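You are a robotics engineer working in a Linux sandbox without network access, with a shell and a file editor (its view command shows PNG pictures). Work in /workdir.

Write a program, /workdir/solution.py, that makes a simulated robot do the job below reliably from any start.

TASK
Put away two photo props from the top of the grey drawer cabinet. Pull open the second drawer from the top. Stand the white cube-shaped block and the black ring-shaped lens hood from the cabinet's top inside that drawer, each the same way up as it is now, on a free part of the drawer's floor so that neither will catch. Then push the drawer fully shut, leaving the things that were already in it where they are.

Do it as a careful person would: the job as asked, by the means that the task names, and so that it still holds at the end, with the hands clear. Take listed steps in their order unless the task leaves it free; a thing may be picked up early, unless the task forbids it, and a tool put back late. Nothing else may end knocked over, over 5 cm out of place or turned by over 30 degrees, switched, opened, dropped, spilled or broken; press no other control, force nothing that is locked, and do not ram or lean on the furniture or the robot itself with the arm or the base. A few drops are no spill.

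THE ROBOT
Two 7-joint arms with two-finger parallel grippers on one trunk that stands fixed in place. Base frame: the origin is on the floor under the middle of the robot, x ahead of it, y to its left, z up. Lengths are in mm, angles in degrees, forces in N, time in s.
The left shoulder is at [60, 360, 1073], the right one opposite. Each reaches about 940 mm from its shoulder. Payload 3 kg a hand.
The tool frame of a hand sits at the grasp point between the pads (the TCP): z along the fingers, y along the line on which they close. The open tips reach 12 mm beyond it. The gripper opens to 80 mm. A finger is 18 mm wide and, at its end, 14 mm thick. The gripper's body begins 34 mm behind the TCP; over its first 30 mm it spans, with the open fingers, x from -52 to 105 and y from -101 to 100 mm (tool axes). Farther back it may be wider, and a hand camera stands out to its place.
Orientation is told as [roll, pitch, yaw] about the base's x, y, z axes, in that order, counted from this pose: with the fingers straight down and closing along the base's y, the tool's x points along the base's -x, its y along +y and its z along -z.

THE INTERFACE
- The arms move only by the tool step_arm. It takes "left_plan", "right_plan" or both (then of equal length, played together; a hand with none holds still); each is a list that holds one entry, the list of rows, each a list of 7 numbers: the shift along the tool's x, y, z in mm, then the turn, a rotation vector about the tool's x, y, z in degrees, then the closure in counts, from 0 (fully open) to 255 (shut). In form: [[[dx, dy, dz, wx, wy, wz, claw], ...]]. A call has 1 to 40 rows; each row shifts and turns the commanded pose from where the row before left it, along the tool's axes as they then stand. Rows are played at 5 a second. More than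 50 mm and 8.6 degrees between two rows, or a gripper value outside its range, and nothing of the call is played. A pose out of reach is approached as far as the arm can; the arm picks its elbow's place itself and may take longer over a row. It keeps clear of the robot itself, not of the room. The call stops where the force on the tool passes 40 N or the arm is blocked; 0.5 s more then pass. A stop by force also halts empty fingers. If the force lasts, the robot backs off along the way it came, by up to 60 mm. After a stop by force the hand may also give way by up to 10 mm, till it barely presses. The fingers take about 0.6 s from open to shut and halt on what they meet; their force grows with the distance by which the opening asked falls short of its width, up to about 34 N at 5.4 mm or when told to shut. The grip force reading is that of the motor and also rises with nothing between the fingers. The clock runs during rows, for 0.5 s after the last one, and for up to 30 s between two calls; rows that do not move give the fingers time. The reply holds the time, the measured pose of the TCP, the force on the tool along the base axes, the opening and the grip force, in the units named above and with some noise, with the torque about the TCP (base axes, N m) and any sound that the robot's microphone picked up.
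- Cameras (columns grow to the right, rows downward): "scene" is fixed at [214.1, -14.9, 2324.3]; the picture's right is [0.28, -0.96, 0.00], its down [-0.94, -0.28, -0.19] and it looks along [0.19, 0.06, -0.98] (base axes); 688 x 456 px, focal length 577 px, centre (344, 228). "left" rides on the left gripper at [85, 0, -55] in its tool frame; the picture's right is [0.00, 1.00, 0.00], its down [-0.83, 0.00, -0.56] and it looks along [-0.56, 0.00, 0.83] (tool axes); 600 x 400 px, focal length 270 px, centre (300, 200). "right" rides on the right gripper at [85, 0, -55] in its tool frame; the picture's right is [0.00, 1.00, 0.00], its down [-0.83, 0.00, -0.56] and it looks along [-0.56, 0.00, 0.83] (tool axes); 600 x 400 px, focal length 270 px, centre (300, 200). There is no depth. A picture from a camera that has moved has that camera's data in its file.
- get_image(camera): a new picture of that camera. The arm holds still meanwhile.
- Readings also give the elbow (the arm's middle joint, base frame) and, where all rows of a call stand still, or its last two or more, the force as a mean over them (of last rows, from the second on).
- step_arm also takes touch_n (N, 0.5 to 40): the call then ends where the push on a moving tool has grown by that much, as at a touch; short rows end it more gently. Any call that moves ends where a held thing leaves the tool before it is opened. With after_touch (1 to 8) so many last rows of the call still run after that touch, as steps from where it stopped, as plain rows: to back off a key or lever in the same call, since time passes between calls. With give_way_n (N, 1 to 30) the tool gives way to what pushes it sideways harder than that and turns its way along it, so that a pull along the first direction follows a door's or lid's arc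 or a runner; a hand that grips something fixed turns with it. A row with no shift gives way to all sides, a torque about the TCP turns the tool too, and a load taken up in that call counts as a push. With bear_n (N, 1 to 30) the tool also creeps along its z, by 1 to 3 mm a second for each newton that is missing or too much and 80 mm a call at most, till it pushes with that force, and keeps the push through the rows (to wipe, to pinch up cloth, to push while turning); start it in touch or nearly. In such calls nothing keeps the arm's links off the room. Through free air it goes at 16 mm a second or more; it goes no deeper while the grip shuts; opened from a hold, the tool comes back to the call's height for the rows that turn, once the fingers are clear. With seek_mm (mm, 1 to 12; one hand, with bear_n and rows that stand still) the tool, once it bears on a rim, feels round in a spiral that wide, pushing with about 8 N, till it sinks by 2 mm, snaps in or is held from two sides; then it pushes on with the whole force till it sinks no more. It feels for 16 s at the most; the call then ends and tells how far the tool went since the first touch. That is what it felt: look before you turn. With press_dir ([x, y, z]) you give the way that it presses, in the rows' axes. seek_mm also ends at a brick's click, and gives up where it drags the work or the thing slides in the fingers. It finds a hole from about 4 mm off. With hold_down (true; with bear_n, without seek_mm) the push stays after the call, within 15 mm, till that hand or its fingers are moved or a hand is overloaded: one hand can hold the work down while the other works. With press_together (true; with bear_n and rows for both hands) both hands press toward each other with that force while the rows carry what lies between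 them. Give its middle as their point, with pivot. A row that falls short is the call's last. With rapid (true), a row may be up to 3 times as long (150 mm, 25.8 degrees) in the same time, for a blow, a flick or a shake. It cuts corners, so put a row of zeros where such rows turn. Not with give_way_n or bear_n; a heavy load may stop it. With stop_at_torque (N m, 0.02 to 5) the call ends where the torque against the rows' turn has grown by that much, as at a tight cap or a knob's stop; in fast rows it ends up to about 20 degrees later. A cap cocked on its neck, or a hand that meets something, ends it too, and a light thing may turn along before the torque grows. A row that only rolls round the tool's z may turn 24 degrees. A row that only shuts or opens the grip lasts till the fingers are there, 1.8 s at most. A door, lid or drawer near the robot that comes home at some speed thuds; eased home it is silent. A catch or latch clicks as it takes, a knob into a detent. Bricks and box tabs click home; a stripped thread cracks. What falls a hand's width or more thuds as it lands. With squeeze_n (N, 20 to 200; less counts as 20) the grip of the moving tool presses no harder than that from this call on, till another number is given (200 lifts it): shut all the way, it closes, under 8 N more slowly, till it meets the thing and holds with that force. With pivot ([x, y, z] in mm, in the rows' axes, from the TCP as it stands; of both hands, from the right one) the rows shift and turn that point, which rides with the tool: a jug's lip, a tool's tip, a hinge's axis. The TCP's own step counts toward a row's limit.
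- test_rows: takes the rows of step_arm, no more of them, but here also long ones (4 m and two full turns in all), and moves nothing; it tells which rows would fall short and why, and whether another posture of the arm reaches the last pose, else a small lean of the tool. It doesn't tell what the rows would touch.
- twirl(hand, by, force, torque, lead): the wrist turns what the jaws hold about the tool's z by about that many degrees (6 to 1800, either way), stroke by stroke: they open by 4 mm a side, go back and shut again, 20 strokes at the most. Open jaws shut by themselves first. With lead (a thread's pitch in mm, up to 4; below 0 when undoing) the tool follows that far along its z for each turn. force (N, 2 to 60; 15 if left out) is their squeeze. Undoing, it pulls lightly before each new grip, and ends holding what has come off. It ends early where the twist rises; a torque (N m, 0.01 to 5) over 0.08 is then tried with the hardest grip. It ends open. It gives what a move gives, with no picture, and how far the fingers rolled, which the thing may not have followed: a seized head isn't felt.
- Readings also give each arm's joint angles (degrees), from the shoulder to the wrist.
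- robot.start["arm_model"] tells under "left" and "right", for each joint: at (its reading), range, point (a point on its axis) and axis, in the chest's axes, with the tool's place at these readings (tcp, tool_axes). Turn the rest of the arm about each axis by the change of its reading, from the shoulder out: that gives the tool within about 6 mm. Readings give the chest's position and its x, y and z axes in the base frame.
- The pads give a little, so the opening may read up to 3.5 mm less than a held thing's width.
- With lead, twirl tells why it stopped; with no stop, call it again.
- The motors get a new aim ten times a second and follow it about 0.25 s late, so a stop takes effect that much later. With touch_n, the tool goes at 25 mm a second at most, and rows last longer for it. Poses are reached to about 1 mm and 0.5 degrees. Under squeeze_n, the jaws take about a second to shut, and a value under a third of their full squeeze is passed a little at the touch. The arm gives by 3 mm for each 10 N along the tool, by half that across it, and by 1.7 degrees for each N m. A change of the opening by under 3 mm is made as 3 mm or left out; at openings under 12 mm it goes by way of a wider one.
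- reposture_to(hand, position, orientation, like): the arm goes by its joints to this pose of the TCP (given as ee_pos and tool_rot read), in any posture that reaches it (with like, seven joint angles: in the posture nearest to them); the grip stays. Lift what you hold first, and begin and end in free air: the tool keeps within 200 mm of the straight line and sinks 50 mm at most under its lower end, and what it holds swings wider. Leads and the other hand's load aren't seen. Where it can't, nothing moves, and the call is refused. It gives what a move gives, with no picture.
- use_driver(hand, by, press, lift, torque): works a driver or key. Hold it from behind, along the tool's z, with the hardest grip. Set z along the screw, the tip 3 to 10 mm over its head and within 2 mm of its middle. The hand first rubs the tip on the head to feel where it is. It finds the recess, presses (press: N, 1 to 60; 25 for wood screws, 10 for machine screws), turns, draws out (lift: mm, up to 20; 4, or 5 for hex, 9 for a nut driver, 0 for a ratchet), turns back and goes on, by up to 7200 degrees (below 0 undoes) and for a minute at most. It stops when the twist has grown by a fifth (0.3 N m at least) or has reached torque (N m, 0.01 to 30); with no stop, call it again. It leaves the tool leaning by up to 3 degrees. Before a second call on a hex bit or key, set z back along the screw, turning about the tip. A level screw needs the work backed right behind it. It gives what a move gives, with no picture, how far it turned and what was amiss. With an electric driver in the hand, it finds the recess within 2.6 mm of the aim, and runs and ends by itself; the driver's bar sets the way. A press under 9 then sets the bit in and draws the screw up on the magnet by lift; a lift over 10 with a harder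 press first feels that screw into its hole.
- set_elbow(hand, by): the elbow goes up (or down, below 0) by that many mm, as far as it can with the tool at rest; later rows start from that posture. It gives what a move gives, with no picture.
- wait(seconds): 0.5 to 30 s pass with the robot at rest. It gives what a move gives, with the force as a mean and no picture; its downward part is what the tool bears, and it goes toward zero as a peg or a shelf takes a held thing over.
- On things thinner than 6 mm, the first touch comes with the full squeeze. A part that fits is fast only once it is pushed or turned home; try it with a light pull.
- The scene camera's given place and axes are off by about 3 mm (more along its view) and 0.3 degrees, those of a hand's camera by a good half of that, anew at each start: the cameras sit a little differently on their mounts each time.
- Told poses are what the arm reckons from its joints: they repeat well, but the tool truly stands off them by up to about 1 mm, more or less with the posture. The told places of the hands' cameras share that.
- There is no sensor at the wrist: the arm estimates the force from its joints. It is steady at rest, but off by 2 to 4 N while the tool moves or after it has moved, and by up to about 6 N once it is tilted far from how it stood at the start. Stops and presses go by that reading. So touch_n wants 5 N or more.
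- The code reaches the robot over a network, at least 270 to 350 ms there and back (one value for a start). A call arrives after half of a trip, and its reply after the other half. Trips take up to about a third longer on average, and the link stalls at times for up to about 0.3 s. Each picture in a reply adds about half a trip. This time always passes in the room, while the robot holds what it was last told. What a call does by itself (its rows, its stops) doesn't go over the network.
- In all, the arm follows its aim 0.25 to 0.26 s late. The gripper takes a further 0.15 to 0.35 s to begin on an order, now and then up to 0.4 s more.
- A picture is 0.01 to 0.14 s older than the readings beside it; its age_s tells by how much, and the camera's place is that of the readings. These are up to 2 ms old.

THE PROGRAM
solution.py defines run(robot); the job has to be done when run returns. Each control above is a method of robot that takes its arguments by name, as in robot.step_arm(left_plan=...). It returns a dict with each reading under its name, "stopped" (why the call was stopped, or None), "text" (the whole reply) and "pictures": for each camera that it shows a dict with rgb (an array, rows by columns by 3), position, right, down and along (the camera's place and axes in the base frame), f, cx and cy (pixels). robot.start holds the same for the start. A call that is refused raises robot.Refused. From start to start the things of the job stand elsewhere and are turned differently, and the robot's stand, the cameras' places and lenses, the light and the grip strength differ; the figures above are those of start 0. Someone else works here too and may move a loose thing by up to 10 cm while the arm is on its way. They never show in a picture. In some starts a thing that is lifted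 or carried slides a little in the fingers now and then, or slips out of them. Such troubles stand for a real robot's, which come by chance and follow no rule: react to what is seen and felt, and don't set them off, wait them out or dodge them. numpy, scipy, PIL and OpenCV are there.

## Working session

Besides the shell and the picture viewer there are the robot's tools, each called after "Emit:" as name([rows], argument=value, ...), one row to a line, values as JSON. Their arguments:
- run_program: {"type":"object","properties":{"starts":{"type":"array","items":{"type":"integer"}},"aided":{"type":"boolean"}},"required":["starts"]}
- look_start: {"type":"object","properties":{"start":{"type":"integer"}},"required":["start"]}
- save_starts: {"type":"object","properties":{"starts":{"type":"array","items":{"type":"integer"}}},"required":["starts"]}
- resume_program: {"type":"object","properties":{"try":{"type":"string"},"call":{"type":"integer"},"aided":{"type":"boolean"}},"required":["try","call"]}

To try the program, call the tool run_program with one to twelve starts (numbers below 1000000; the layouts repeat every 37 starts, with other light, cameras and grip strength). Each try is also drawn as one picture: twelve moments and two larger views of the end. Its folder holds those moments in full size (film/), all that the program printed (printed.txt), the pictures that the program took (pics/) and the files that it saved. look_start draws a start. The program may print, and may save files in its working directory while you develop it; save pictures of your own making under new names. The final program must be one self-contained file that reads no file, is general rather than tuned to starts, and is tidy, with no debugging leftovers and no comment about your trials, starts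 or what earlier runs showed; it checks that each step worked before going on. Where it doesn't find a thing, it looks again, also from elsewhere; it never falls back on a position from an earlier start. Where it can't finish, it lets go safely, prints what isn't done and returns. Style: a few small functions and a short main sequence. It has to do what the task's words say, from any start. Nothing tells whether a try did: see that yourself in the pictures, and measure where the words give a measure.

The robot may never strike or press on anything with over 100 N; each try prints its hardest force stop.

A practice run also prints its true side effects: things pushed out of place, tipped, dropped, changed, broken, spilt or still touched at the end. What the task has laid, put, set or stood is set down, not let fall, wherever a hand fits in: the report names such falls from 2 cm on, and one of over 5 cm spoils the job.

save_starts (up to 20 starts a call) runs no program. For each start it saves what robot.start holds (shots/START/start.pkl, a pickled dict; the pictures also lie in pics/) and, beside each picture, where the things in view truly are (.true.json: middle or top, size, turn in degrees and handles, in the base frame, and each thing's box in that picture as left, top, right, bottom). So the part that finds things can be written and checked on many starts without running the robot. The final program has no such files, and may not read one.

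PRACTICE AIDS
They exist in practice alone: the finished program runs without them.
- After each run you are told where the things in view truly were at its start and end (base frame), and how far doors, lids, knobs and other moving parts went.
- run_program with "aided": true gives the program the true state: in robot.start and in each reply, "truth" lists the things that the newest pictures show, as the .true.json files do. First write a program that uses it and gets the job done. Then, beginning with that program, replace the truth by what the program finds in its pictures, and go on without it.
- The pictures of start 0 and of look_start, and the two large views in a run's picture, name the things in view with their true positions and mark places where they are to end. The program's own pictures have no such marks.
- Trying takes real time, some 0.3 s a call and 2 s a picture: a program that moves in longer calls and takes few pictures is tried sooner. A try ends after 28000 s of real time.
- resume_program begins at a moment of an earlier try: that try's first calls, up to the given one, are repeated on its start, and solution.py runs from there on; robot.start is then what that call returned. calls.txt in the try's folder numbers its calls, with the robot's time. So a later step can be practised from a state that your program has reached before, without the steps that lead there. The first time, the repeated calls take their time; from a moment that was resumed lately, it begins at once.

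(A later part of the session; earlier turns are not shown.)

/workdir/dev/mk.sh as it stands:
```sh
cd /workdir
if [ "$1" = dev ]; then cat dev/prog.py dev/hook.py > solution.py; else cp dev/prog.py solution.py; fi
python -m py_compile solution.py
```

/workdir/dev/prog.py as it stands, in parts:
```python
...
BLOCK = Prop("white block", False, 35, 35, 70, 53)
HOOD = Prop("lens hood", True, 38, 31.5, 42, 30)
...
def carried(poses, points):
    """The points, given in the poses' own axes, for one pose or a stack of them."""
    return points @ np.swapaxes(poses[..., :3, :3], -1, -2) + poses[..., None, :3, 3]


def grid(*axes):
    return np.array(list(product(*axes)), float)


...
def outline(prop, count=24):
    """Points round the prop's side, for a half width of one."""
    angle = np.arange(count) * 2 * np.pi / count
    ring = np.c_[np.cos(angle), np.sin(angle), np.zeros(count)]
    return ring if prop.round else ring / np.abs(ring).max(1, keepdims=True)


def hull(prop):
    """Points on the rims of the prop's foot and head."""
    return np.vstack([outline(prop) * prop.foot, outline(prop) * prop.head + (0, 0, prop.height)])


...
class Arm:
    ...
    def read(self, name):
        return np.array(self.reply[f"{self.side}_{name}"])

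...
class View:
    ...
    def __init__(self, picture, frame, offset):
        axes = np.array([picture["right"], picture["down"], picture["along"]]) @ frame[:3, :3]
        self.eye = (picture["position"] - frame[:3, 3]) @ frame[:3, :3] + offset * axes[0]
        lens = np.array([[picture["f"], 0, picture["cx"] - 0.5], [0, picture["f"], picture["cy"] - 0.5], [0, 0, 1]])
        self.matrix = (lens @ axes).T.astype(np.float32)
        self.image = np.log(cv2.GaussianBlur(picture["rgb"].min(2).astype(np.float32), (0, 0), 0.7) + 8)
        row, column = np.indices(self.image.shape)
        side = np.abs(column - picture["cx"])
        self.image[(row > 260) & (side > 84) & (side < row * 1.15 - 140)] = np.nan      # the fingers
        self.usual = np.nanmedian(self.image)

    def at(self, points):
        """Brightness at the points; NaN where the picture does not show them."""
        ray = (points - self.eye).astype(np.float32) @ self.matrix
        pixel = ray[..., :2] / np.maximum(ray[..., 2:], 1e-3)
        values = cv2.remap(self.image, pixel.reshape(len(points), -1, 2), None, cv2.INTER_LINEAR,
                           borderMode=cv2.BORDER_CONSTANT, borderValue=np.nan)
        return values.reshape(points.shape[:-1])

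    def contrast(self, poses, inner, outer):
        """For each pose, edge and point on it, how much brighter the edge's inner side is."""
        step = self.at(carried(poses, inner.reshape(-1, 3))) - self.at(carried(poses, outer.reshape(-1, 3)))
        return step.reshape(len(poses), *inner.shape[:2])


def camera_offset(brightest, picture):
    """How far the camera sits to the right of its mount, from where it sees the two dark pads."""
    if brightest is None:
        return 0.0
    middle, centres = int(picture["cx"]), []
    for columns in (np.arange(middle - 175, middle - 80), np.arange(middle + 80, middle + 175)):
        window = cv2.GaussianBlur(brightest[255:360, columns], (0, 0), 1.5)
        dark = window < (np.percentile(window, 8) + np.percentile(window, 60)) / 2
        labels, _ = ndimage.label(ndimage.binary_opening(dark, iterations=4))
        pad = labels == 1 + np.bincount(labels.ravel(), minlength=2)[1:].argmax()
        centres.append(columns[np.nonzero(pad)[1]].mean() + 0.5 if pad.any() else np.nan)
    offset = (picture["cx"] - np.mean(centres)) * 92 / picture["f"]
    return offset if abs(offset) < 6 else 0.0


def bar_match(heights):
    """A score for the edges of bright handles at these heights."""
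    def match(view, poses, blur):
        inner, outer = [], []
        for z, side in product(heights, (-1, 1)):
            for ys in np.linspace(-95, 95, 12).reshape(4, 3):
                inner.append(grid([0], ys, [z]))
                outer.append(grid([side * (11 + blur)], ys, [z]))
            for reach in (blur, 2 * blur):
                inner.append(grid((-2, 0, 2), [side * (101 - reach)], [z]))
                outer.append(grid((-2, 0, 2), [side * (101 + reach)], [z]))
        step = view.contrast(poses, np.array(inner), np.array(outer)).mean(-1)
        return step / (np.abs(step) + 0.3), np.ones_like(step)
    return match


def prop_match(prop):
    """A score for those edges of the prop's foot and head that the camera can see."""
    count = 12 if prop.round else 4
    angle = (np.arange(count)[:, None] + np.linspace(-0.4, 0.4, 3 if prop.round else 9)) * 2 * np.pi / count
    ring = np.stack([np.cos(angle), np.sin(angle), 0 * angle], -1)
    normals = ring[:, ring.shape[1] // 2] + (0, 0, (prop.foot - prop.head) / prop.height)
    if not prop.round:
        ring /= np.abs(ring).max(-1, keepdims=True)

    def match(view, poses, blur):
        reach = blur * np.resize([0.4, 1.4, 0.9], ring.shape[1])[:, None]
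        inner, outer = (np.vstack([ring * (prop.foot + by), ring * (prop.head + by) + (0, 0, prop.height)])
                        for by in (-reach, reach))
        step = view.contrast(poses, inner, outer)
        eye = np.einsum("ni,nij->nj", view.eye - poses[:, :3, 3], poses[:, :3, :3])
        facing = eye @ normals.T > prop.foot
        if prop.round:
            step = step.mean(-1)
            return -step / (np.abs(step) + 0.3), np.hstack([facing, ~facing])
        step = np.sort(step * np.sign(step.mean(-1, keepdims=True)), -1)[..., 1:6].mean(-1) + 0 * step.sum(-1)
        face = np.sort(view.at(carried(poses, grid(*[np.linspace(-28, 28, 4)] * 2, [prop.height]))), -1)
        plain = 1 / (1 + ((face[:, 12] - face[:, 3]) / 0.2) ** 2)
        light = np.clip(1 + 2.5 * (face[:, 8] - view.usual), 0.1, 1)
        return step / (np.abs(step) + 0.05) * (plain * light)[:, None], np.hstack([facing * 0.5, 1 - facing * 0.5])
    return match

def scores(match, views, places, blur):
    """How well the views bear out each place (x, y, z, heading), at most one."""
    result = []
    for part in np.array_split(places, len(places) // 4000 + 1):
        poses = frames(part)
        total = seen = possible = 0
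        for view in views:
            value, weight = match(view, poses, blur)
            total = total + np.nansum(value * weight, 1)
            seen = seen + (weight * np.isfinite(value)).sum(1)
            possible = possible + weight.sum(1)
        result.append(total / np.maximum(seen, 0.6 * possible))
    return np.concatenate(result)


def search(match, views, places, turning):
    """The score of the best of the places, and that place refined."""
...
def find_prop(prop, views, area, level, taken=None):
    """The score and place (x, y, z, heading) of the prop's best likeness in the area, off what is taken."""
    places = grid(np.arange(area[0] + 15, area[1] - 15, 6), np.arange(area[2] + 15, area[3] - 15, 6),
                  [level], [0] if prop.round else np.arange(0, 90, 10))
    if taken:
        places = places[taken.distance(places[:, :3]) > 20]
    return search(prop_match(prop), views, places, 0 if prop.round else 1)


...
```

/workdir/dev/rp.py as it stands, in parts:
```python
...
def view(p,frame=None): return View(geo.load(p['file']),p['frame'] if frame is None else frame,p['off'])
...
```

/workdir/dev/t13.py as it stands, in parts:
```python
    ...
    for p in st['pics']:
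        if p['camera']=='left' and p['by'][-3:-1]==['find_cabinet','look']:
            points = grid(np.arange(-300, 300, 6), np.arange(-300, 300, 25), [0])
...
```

View /workdir/dev/o.png

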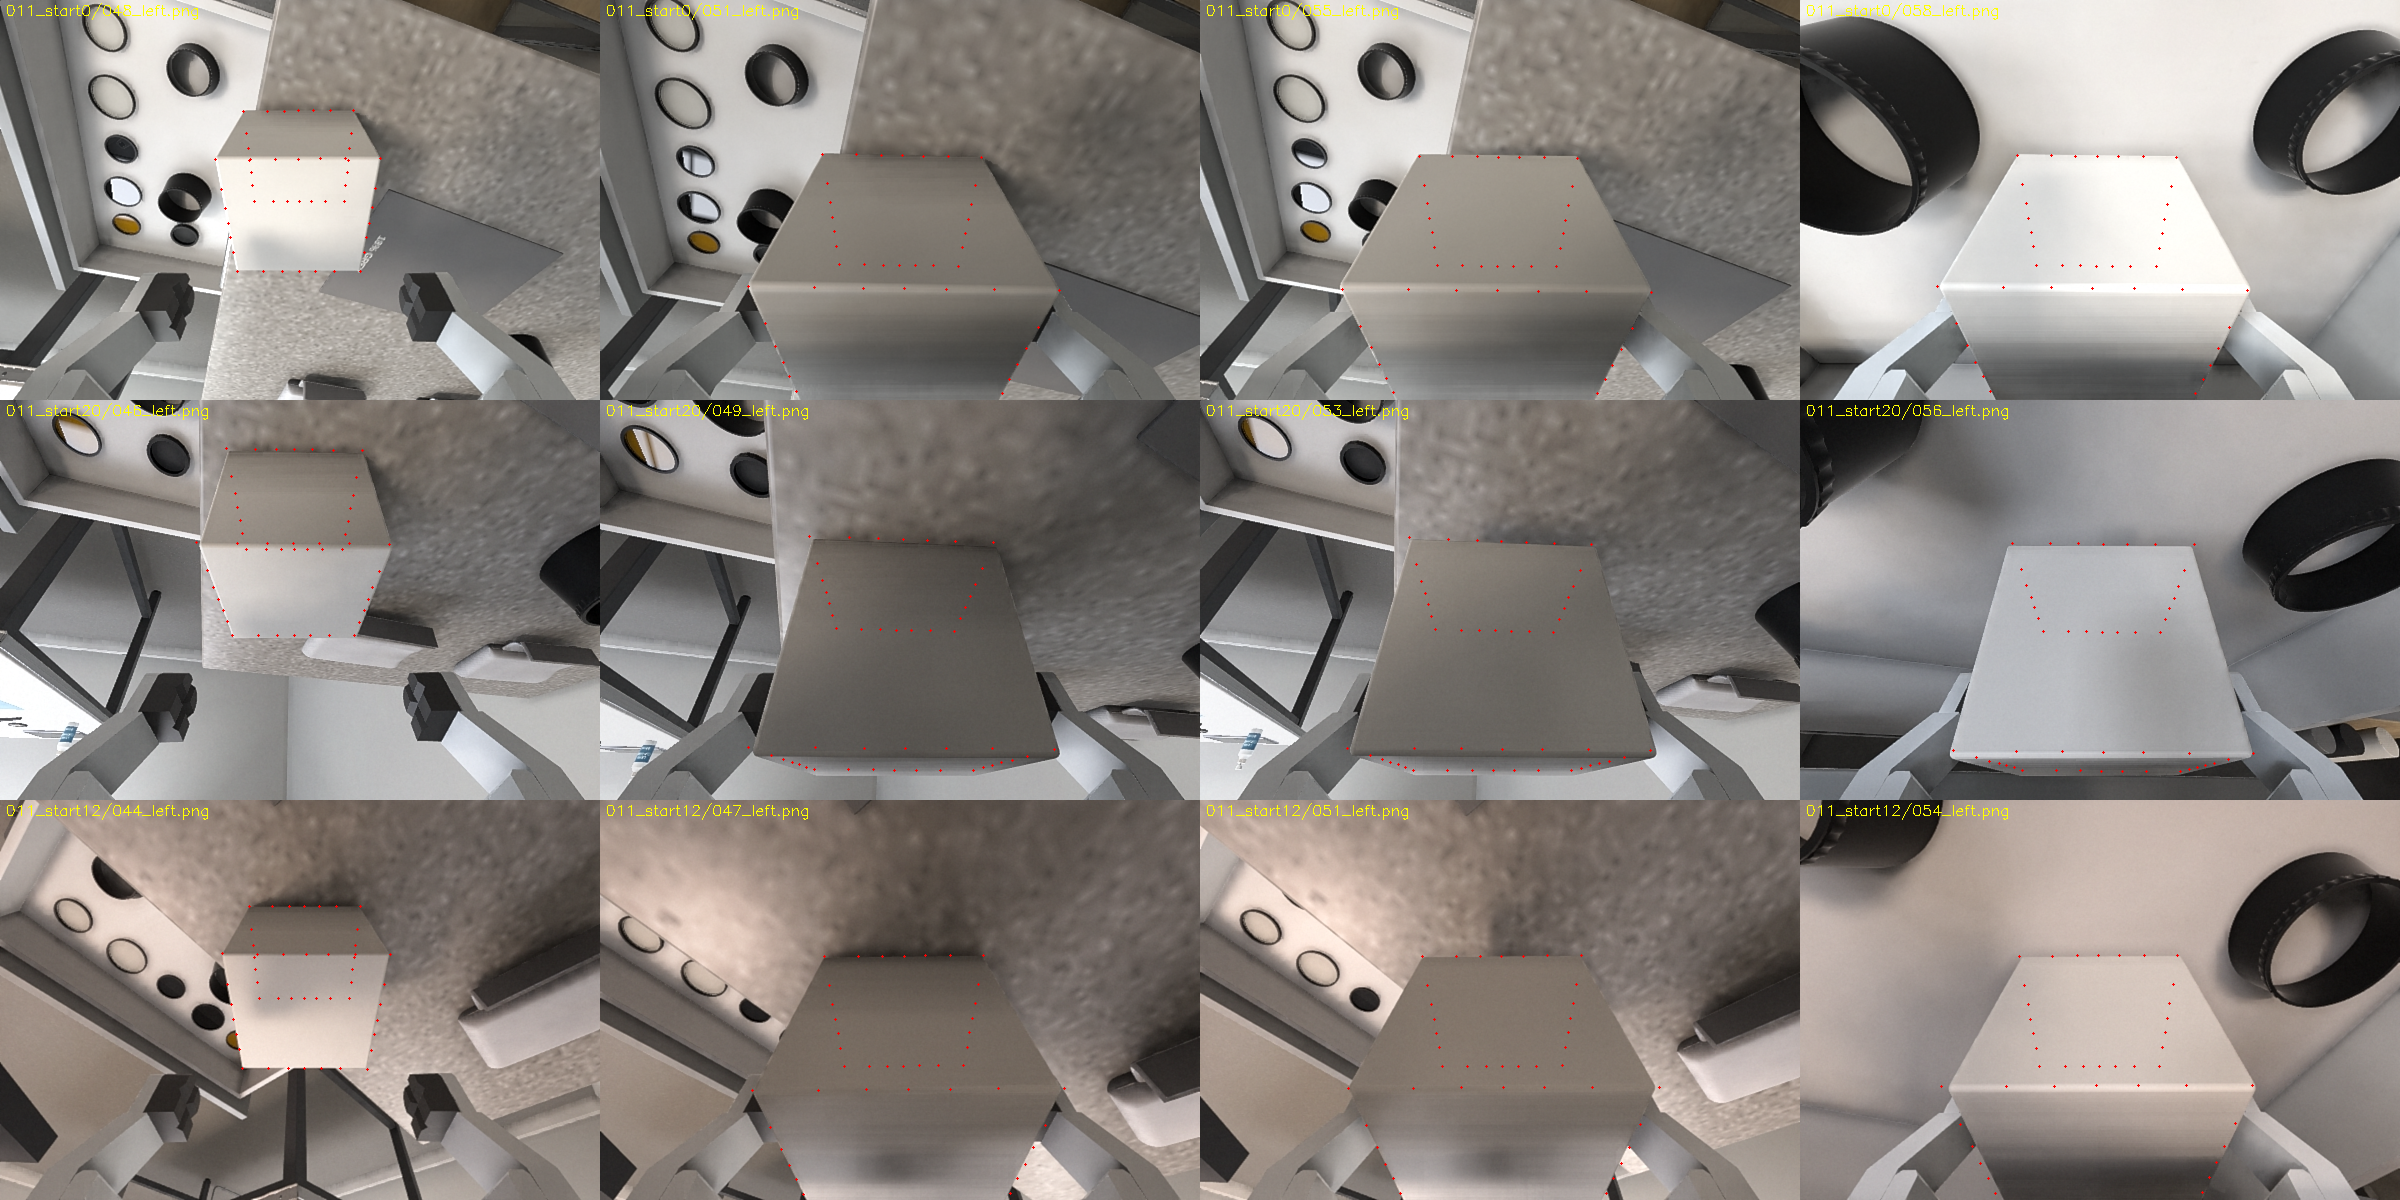

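```bash
cd /workdir; python - <<'E'
s=open('dev/prog.py').read()
def sub(a,b,new):
    global s
    i=s.index(a);j=s.index(b,i) if b else len(s);s=s[:i]+new+s[j:]
def rep(a,b):
    global s
    assert a in s,a
    s=s.replace(a,b)
sub('    def contrast(','def camera_offset','''    def contrast(self, poses, points, offsets):
        """For each pose and point, how much brighter it is against the offset than along it."""
        return self.at(carried(poses, points - offsets)) - self.at(carried(poses, points + offsets))


''')
sub('def bar_match','def scores','''def bar_match(heights):
    """Evidence, and its weight, for the edges of bright handles at these heights."""
    sides = grid([0], np.linspace(-95, 95, 12), heights, (-1, 1))
    ends = grid((-2, 0, 2), (-101, 101), heights, (1, 2))

    def match(view, poses, blur):
        half = sides[:, 3:] * (5.5 + blur / 2, 0, 0)
        step = np.hstack([view.contrast(poses, sides[:, :3] + half, half),
                          view.contrast(poses, ends[:, :3], ends[:, 3:] * np.sign(ends[:, 1:2]) * (0, blur, 0))])
        return step / (np.abs(step) + 0.3), np.ones_like(step)
    return match


def eyes(view, poses):
    """The camera's place in each of the poses' own axes."""
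    return np.einsum("ni,nij->nj", view.eye - poses[:, :3, 3], poses[:, :3, :3])


def hood_match(view, poses, blur):
    """Evidence, and its weight, for a dark outline along the near half of the foot and the far half of the head."""
    ring = outline(HOOD, 36)
    facing = eyes(view, poses) @ (ring + (0, 0, (HOOD.foot - HOOD.head) / HOOD.height)).T > HOOD.foot
    step = view.contrast(poses, hull(HOOD, 36), np.vstack([ring, ring]) * blur * np.resize([0.4, 1.4, 0.9], (72, 1)))
    return -step / (np.abs(step) + 0.3), np.hstack([facing, ~facing])


def block_match(view, poses, blur):
    """Evidence, and its weight, for straight edges where the camera would see the block's."""
    sides, up, size = outline(BLOCK, 4), np.array([0, 0, 1.0]), BLOCK.foot
    beside = np.cross(up, sides)
    middles = size * np.vstack([sides, sides + 2 * up, sides + beside + up])
    along = np.repeat(np.vstack([beside, beside, 0 * sides + up]), 7, 0)
    across = np.repeat(np.vstack([sides - up / 2, sides + up / 2, (sides + beside) * 0.8]), 7, 0)
    points = np.repeat(middles, 7, 0) + along * np.resize(np.linspace(-0.8, 0.8, 7), (84, 1)) * size
    reach = blur * np.resize([0.4, 1.3, 0.8], (84, 1))
    crossing, running = (np.abs(view.contrast(poses, points, way * reach)) for way in (across, along))
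    facing = eyes(view, poses) @ sides.T > size
    weights = np.hstack([facing, 1 - facing * 0.5, 0.7 * (facing ^ np.roll(facing, -1, 1))])
    return (crossing - running) / (crossing + running + 0.03), np.repeat(weights, 7, 1)


''')
rep("search(prop_match(prop), views,","search(hood_match if prop.round else block_match, views,")
rep('''def hull(prop):''','''def hull(prop, count=24):''')
rep("outline(prop) * prop.foot, outline(prop) * prop.head +","outline(prop, count) * prop.foot, outline(prop, count) * prop.head +")
rep('''        self.usual = np.nanmedian(self.image)
''','')
open('dev/prog.py','w').write(s)
E
sed -i "s/search(prop_match(prop),/search(hood_match if prop.round else block_match,/; s/p\['by'\]\[-3:-1\]==\['find_cabinet','look'\]/'find_cabinet' in p['by'] and 'find_bars' not in p['by']/" dev/t13.py; python dev/t13.py runs/011_start* | grep -v lens
```

```text
runs/011_start0
  cab 0.47 [0.3 0.7 0.  0. ] false 0.27
   white TOP 0.82 [ 0.  -0.1 -0.2] f0.34@469,198 | FLOOR f0.27@-174,-115
   white TOP f0.37@472,200 | FLOOR 0.66 [-0.2  1.1 -1.1] f0.26@-175,-115
     close 048 g white 0.76 [ 0.2 -0.4 -0.4]
     close 051 g white 0.48 [ 0.3 -0.7 -0.4]
     close 055 g white 0.52 [ 0.1  0.3 -0.4]
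     close 058 g white 0.54 [ 0.4  0.1 -1. ]
runs/011_start12
  cab 0.52 [-0.6  1.9  0.  -0.2] false 0.30
   white TOP 0.78 [-0.6 -1.3 -0.4] f0.34@446,54 | FLOOR f0.29@-264,89
   white TOP f0.35@468,198 | FLOOR 0.61 [-2.3  0.3  0. ] f0.31@-263,91
   white TOP f0.35@469,199 | FLOOR 0.61 [-2.   0.6  0.4] f0.30@-263,90
   white TOP f0.35@468,198 | FLOOR 0.60 [-1.9  0.7  1.2] f0.30@-269,197
     close 044 g white 0.69 [-0.1  0.3  0. ]
     close 047 g white 0.47 [19.7  4.9 21.4]
     close 051 g white 0.46 [-1.7 -0.5 -2.1]
     close 054 g white 0.51 [0.4 1.8 0.4]
     close 076 g white 0.02 [-31.6 -31.9 -39.3]
     close 095 g white 0.03 [-34.4 -34.1 -32.9]
runs/011_start20
  cab 0.49 [0.8 0.2 0.  0.4] false 0.28
   white TOP 0.75 [ 1.6 -4.6 -0.5] f0.35@471,200 | FLOOR f0.25@-154,162
   white TOP f0.36@473,200 | FLOOR 0.61 [ 0.8 -3.2  1.4] f0.24@-155,162
     close 046 g white 0.69 [ 1.6 -2.   0.2]
     close 049 g white 0.60 [ -7.2 -14.  -15.8]
     close 053 g white 0.53 [ 6.   8.2 16.1]
     close 056 g white 0.57 [1.  0.1 2.2]
runs/011_start25
  cab 0.54 [-0.2 -1.   0.   0.3] false 0.33
  cab 0.59 [ 1.  -2.2  0.   0. ] false 0.35
  cab 0.51 [-0.1  0.9  0.   0.2] false 0.33
   white TOP 0.61 [ 1.6 -4.1  0.5] f0.37@469,200 | FLOOR f0.27@-155,162
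```

```bash
cd /workdir; wc dev/prog.py; sed -n 1,420p dev/prog.py
```

```text
  871  5016 41032 dev/prog.py
"""Put the white block and the lens hood away in the cabinet's second drawer.

All places are in the cabinet's frame, which is found from its handles: the origin is on
the floor under the middle of the shut handles, x runs into the cabinet, y to the left.
"""
from collections import namedtuple
from itertools import product

import cv2
import numpy as np
from scipy import ndimage
from scipy.spatial.transform import Rotation

Prop = namedtuple("Prop", "name round foot head height grip_height")
BLOCK = Prop("white block", False, 35, 35, 70, 53)
HOOD = Prop("lens hood", True, 38, 31.5, 42, 30)
PROPS = (BLOCK, HOOD)
LIKENESS = 0.5                            # the least score at which a prop counts as seen

TOP, FLOOR = 870, 593                     # heights of the cabinet's top and the drawer's floor
BARS = (761, 625, 490, 355)               # heights of the handles, from the top down
BAR = BARS[1]
TOP_AREA = (15, 580, -290, 290)           # x from, x to, y from, y to
LOW, TALL = {TOP: 40, FLOOR: 52}, 190     # heights allowed for things that are only seen from above
HOVER = 65                                # from this far over a grasp the hand has a last look
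SAG = 12                                  # how far a carried prop may have slid down in the fingers
LIFT = 34                                 # a hand raised by this much is clear of the prop it held
TRUNK_FRONT = 163                         # base x of the edge of the robot's own mounting plate
CELL = 2.5                                # grain of the maps
RESTS = {"left": ([380, 260, 1220], 45, [50, -45, -22, 133, -15, 89, 85]),       # base position, yaw and joint
         "right": ([480, -520, 1200], 0, [0, -21, -19, 121, -7, 80, -15])}      # angles of a resting arm
OPEN, ASTRIDE, SHUT = 0, 150, 255         # closures: wide, loosely round a handle, gripping


class Trouble(Exception):
    """A step did not go as planned."""


# ---------------------------------------------------------------- geometry

def flat(position, heading=0.0):
    """An upright frame."""
    frame = np.eye(4)
    frame[:3, :3] = Rotation.from_euler("z", heading, degrees=True).as_matrix()
    frame[:3, 3] = position
    return frame


def pitched(angle):
    frame = np.eye(4)
    frame[:3, :3] = Rotation.from_euler("y", -angle, degrees=True).as_matrix()
    return frame


def tool(position, heading=0.0, tilt=0.0):
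    """A tool pose with the fingers down, swung by tilt toward the heading; the camera is behind."""
    return flat(position, heading) @ pitched(tilt) @ np.diag([-1.0, 1, -1, 1])


def frames(places):
    """The upright frames at these places (x, y, z, heading)."""
    result = np.tile(np.eye(4), (len(places), 1, 1))
    result[:, :3, :3] = Rotation.from_euler("z", places[:, 3:], degrees=True).as_matrix()
    result[:, :3, 3] = places[:, :3]
    return result


def shifted(pose, x=0.0, y=0.0, z=0.0):
    return flat((x, y, z)) @ pose


def carried(poses, points):
    """The points, given in the poses' own axes, for one pose or a stack of them."""
    return points @ np.swapaxes(poses[..., :3, :3], -1, -2) + poses[..., None, :3, 3]


def grid(*axes):
    return np.array(list(product(*axes)), float)


def line(start, end, step=40.0, long_way=False):
    """Poses from start (left out) to end, each at most one row from the last."""
    turn = Rotation.from_matrix(end[:3, :3] @ start[:3, :3].T).as_rotvec()
    if long_way:
        turn *= 1 - 2 * np.pi / np.linalg.norm(turn)
    shift = end[:3, 3] - start[:3, 3]
    count = int(max(np.linalg.norm(shift) / step, np.degrees(np.linalg.norm(turn)) / 8)) + 1
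    share = np.arange(1, count + 1)[:, None] / count
    poses = np.tile(np.eye(4), (count, 1, 1))
    poses[:, :3, :3] = Rotation.from_rotvec(share * turn).as_matrix() @ start[:3, :3]
    poses[:, :3, 3] = start[:3, 3] + share * shift
    return poses


def balls(xs, ys, zs, radius):
    return grid(xs, ys, zs, [radius])


# The open hand as balls (x, y, z, radius) in tool axes: fingers, body, sensor box, camera, wrist.
HAND = np.vstack([
    balls((-4, 4), (-47, 47), (5, -6), 8), balls((0,), (-56, 56), (-24,), 12),
    balls((-11, 11), np.linspace(-92, 92, 11), (-44, -70, -97), 11),
    balls((-44,), (-10, 10), (-51, -70), 9), balls((92,), (0,), (-60,), 19),
    balls((45, 65), (0,), (-78,), 10), balls((0,), (-70, 70), (-128,), 22),
    balls((0,), (0,), (-140, -175, -210, -250), 47)])


def outline(prop, count=24):
    """Points round the prop's side, for a half width of one."""
    angle = np.arange(count) * 2 * np.pi / count
    ring = np.c_[np.cos(angle), np.sin(angle), np.zeros(count)]
    return ring if prop.round else ring / np.abs(ring).max(1, keepdims=True)


def hull(prop, count=24):
    """Points on the rims of the prop's foot and head."""
    return np.vstack([outline(prop, count) * prop.foot, outline(prop, count) * prop.head + (0, 0, prop.height)])


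# ---------------------------------------------------------------- the room

class Room:
    """What the arms must keep clear of: the furniture as boxes, loose things as mapped patches."""

    def __init__(self):
        self.frame = np.eye(4)
        self.pulled = 0.0
        self.contents = None
        self.things = {TOP: [Patch(TOP_AREA, None, TOP, TALL)], FLOOR: []}

    def boxes(self):
        fixed = [(35, 600, -298, 298, 0, TOP), (5, 600, -300, 300, 838, TOP),
                 (595, 2000, -2000, 2000, 0, 3000),                     # wall
                 (172, 600, 392, 2000, 0, 3000),                        # shelves
                 (-2000, -150, -2000, -380, 0, 800)]                    # table
        fixed += [(-6, 35, -102, 102, z - 6, z + 6) for z in BARS if z != BAR]
        drawer = [(-6, 35, -102, 102, BAR - 6, BAR + 6), (35, 69, -297, 297, 561, 696),
                  (69, 540, -272, 272, 561, FLOOR),
                  (69, 540, -272, -255, 561, 690), (69, 540, 255, 272, 561, 690)]
        return np.vstack([fixed, np.array(drawer) - (self.pulled, self.pulled, 0, 0, 0, 0)])

    def drawer_area(self):
        return 75 - self.pulled, 30, -248, 248

    def clearance(self, points, radii=0.0, standing_on=None):
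        """The least gap for each set of balls; the surface that they stand on does not count."""
        points = points.astype(np.float32)
        gap = np.full(points.shape[:-1], 200.0, np.float32)
        for box in self.boxes().astype(np.float32):
            if standing_on is None or box[5] > standing_on:
                out = np.maximum(np.maximum(box[::2] - points, points - box[1::2]), 0)
                gap = np.minimum(gap, np.sqrt(np.einsum("...i,...i", out, out)))
        for patch in sum(self.things.values(), []):
            gap = np.minimum(gap, patch.distance(points))
        return (gap - radii).min(-1)


class Patch:
    """Things of one height on a surface: the cells of an area that they cover (None for all)."""

    def __init__(self, area, covered, level, height):
        self.corner = np.array([area[0], area[2]])
        self.bottom, self.top = level, level + height
        covered = np.ones(cells(area, level).shape[:2], bool) if covered is None else covered
        self.map = ndimage.distance_transform_edt(~covered) * CELL if covered.any() else covered + 1e3

    def distance(self, points):
        index = np.rint((points[..., :2] - self.corner) / CELL).astype(int)
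        inside = np.clip(index, 0, np.array(self.map.shape) - 1)
        across = np.hypot(self.map[inside[..., 0], inside[..., 1]],
                          np.linalg.norm(index - inside, axis=-1) * CELL)
        up = np.maximum(np.maximum(points[..., 2] - self.top, self.bottom - points[..., 2]), 0)
        return np.hypot(across, up)


def cells(area, level):
    x, y = np.meshgrid(np.arange(area[0], area[1], CELL), np.arange(area[2], area[3], CELL), indexing="ij")
    return np.stack([x, y, np.full_like(x, level)], -1)


# ---------------------------------------------------------------- the arms

Route = namedtuple("Route", "path joints ease")
NO_ROUTE = Route(None, None, -1.0)


class Arm:
    """One arm: its readings, a model of its joints, and checked moves."""

    def __init__(self, robot, side, room):
        self.robot, self.side, self.room = robot, side, room
        self.reply, self.closure = robot.start, OPEN
        model, chest = robot.start["arm_model"][side], np.array(robot.start["chest position"])
        self.zero, self.limits = np.array(model["at"]), np.array(model["range"])
        self.pivots, self.axes = np.array(model["point"]) + chest, np.array(model["axis"])
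        self.tcp = flat(model["tcp"] + chest)
        self.tcp[:3, :3] = Rotation.from_matrix(np.transpose(model["tool_axes"])).as_matrix()
        self.brightest = None

    def read(self, name):
        return np.array(self.reply[f"{self.side}_{name}"])

    def pose(self):
        pose = tool(self.read("ee_pos"))
        pose[:3, :3] = Rotation.from_euler("xyz", self.read("tool_rot"), degrees=True).as_matrix() @ pose[:3, :3]
        return np.linalg.inv(self.room.frame) @ pose

    def joints(self):
        return self.read("joint angles")

    def shoulder(self):
        return carried(np.linalg.inv(self.room.frame), self.pivots[:1])[0]

    def chain(self, joints):
        """The tool's pose, and a point and the direction of each joint's axis."""
        frame, pivots, axes = np.linalg.inv(self.room.frame), [], []
        for pivot, axis, angle in zip(self.pivots, self.axes, np.radians(joints - self.zero)):
            pivots.append(frame[:3, :3] @ pivot + frame[:3, 3])
            axes.append(frame[:3, :3] @ axis)
            frame[:3, :3] = frame[:3, :3] @ cv2.Rodrigues(axis * angle)[0]
            frame[:3, 3] = pivots[-1] - frame[:3, :3] @ pivot
        return frame @ self.tcp, np.array(pivots), np.array(axes)

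    def follow(self, joints, path):
        """The joint angles at the path's end, and the ease on the way: what is left, in degrees or mm,
        before a joint's limit, a stretched elbow or wrist, or the furniture. Under 0 it can't be done."""
        links, ease = [], 30.0
        for goal in path:
            for _ in range(12):
                pose, pivots, axes = self.chain(joints)
                error = np.r_[(goal[:3, 3] - pose[:3, 3]) / 300,
                              cv2.Rodrigues(goal[:3, :3] @ pose[:3, :3].T)[0].ravel()]
                if np.linalg.norm(error) < 0.004:
                    break
                jacobian = np.vstack([np.cross(axes, pose[:3, 3] - pivots).T / 300, axes.T])
                joints = joints + np.degrees(jacobian.T @ np.linalg.solve(jacobian @ jacobian.T + np.eye(6) / 500, error))
            else:
                return joints, -1.0
            ease = min(ease, *(joints - self.limits[:, 0] - 2), *(self.limits[:, 1] - joints - 2),
                       joints[3] - 33, joints[5] - 2)
            if ease < 0:
                return joints, ease
            bend = pivots[4] + axes[4] * (axes[4] @ (pivots[3] - pivots[4]))
            forearm = np.linspace(0.5 * (bend + pivots[3]), pivots[4], 8)
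            links.append(np.vstack([forearm, np.linspace(bend, pivots[4], 8)[1:], forearm[5:] - 65 * axes[5],
                                    pivots[2], pivots[3] + 55 * axes[3], pivots[3] - 55 * axes[3]]))
        return joints, min(ease, self.room.clearance(np.vstack(links), 62) - 5)

    def route(self, joints, start, goals, load=None, step=40.0):
        """A clear way through the goals, straight or over what lies between, turning either way round."""
        first, ways, found = goals[0], [], []
        for rise in (0, 25, 50, 80, 130, 220):
            height = max(start[2, 3], first[2, 3]) + rise
            ways.append([shifted(start, z=height - start[2, 3]), shifted(first, z=height - first[2, 3]), *goals])
        if load is None:
            ways.insert(0, [start, *goals])
        turned = np.trace(start[:3, :3].T @ first[:3, :3]) < 2
        for long_way in (False, True)[:1 + turned]:
            for corners in ways:
                legs = [(a, b, long_way and index == 1) for index, (a, b) in enumerate(zip([start, *corners], corners))]
                fine = np.vstack([line(a, b, 10, around) for a, b, around in legs])
                gaps = self.room.clearance(carried(fine, HAND[:, :3]), HAND[:, 3])
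                if load is not None:
                    gaps = np.minimum(gaps, self.room.clearance(carried(fine, load)))
                if gaps.min() < min(12, gaps[0] - 1, gaps[-1] - 1):
                    continue
                path = np.vstack([line(a, b, step, around) for a, b, around in legs if not np.allclose(a, b)] or [fine])
                found.append(Route(path, *self.follow(joints, path)))
                break
            if found and found[-1].ease > 12:
                break
        return max(found, key=lambda route: route.ease, default=NO_ROUTE)

    def rows(self, path):
        steps = np.linalg.inv(np.vstack([self.pose()[None], path[:-1]])) @ path
        turns = Rotation.from_matrix(steps[:, :3, :3]).as_rotvec(degrees=True)
        return [[*shift, *turn, self.closure] for shift, turn in zip(steps[:, :3, 3].tolist(), turns.tolist())]

    def can_play(self, path):
        """Whether the robot itself finds these poses in reach and clear of its own body."""
        reply = self.robot.test_rows(**{f"{self.side}_plan": [self.rows(np.array(path))]})
        return f"{self.side} hand would fall short" not in reply

    def play(self, path, **options):
        """Runs through the poses; tells whether it got through without a stop."""
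        for first in range(0, len(path), 40):
            rows = self.rows(path[first:first + 40])
            self.reply = self.robot.step_arm(**{f"{self.side}_plan": [rows]}, **options)
            if self.reply["stopped"]:
                return False
        return True

    def move(self, path, **options):
        if not self.play(path, **options):
            raise Trouble(self.reply["stopped"])
        if np.linalg.norm(self.pose()[:3, 3] - path[-1][:3, 3]) > (15 if "give_way_n" in options else 6):
            raise Trouble(f"the {self.side} arm fell short")

    def slide(self, end, step=25.0, **options):
        self.move(line(self.pose(), end, step), **options)

    def go(self, end):
        route = self.route(self.joints(), self.pose(), [end])
        if route.ease < 0:
            raise Trouble(f"there is no clear way for the {self.side} arm")
        self.move(route.path)

    def rest(self):
        """Swings the raised arm into its resting posture."""
        position, yaw, joints = RESTS[self.side]
        self.reply = self.robot.reposture_to(hand=self.side, position=position, orientation=[0, 0, yaw], like=joints)
        if self.reply["stopped"]:
            raise Trouble(self.reply["stopped"])

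    def park(self):
        """Takes the hand out of the way, along a checked route if there is one, else by way of straight up."""
        position, yaw, _ = RESTS[self.side]
        start = self.pose()
        route = self.route(self.joints(), start, [np.linalg.inv(self.room.frame) @ tool(position, yaw)])
        self.play(route.path if route.ease >= 0 else line(start, shifted(start, z=max(1120 - start[2, 3], 1))))
        self.rest()

    def grip(self, closure):
        """Sets the fingers and returns their gap."""
        self.closure = closure
        self.play(np.array([self.pose()] * 2))
        return float(self.read("finger_gap"))

    def look(self):
        picture = self.robot.get_image(camera=self.side)["pictures"][self.side]
        if self.closure == OPEN:
            grey = picture["rgb"].mean(2)
            self.brightest = grey if self.brightest is None else np.maximum(self.brightest, grey)
        return View(picture, self.room.frame, camera_offset(self.brightest, picture))

    def look_from(self, eye, target):
        """Aims the part of the picture above the fingers at the target, from as near the eye as it can."""
        for share in (0, 0.08, 0.16, 0.24, 0.32):
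            point = eye + share * (self.shoulder() - eye) * (0.3, 1, 0)
            tilt = np.degrees(np.arctan2(target[0] - point[0], point[2] - target[2])) - 22
            route = self.route(self.joints(), self.pose(), [tool(point, 0, tilt) @ flat((-85, 0, 55))])
            if route.ease >= 0:
                self.move(route.path)
                return self.look()
        raise Trouble("no viewpoint is in reach")


# ---------------------------------------------------------------- seeing

class View:
    """A picture as log brightness of its weakest colour, which can be read at points in the room."""

    def __init__(self, picture, frame, offset):
        axes = np.array([picture["right"], picture["down"], picture["along"]]) @ frame[:3, :3]
        self.eye = (picture["position"] - frame[:3, 3]) @ frame[:3, :3] + offset * axes[0]
        lens = np.array([[picture["f"], 0, picture["cx"] - 0.5], [0, picture["f"], picture["cy"] - 0.5], [0, 0, 1]])
        self.matrix = (lens @ axes).T.astype(np.float32)
        self.image = np.log(cv2.GaussianBlur(picture["rgb"].min(2).astype(np.float32), (0, 0), 0.7) + 8)
        row, column = np.indices(self.image.shape)
        side = np.abs(column - picture["cx"])
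        self.image[(row > 260) & (side > 84) & (side < row * 1.15 - 140)] = np.nan      # the fingers

    def at(self, points):
        """Brightness at the points; NaN where the picture does not show them."""
        ray = (points - self.eye).astype(np.float32) @ self.matrix
        pixel = ray[..., :2] / np.maximum(ray[..., 2:], 1e-3)
        values = cv2.remap(self.image, pixel.reshape(len(points), -1, 2), None, cv2.INTER_LINEAR,
                           borderMode=cv2.BORDER_CONSTANT, borderValue=np.nan)
        return values.reshape(points.shape[:-1])

    def contrast(self, poses, points, offsets):
        """For each pose and point, how much brighter it is against the offset than along it."""
        return self.at(carried(poses, points - offsets)) - self.at(carried(poses, points + offsets))


def camera_offset(brightest, picture):
    """How far the camera sits to the right of its mount, from where it sees the two dark pads."""
    if brightest is None:
        return 0.0
    middle, centres = int(picture["cx"]), []
    for columns in (np.arange(middle - 175, middle - 80), np.arange(middle + 80, middle + 175)):
        window = cv2.GaussianBlur(brightest[255:360, columns], (0, 0), 1.5)
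        dark = window < (np.percentile(window, 8) + np.percentile(window, 60)) / 2
        labels, _ = ndimage.label(ndimage.binary_opening(dark, iterations=4))
        pad = labels == 1 + np.bincount(labels.ravel(), minlength=2)[1:].argmax()
        centres.append(columns[np.nonzero(pad)[1]].mean() + 0.5 if pad.any() else np.nan)
    offset = (picture["cx"] - np.mean(centres)) * 92 / picture["f"]
    return offset if abs(offset) < 6 else 0.0


def bar_match(heights):
    """Evidence, and its weight, for the edges of bright handles at these heights."""
    sides = grid([0], np.linspace(-95, 95, 12), heights, (-1, 1))
    ends = grid((-2, 0, 2), (-101, 101), heights, (1, 2))

    def match(view, poses, blur):
        half = sides[:, 3:] * (5.5 + blur / 2, 0, 0)
        step = np.hstack([view.contrast(poses, sides[:, :3] + half, half),
                          view.contrast(poses, ends[:, :3], ends[:, 3:] * np.sign(ends[:, 1:2]) * (0, blur, 0))])
        return step / (np.abs(step) + 0.3), np.ones_like(step)
    return match


def eyes(view, poses):
    """The camera's place in each of the poses' own axes."""
    return np.einsum("ni,nij->nj", view.eye - poses[:, :3, 3], poses[:, :3, :3])


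def hood_match(view, poses, blur):
    """Evidence, and its weight, for a dark outline along the near half of the foot and the far half of the head."""
    ring = outline(HOOD, 36)
    facing = eyes(view, poses) @ (ring + (0, 0, (HOOD.foot - HOOD.head) / HOOD.height)).T > HOOD.foot
    step = view.contrast(poses, hull(HOOD, 36), np.vstack([ring, ring]) * blur * np.resize([0.4, 1.4, 0.9], (72, 1)))
    return -step / (np.abs(step) + 0.3), np.hstack([facing, ~facing])


def block_match(view, poses, blur):
    """Evidence, and its weight, for straight edges where the camera would see the block's."""
    sides, up, size = outline(BLOCK, 4), np.array([0, 0, 1.0]), BLOCK.foot
    beside = np.cross(up, sides)
```

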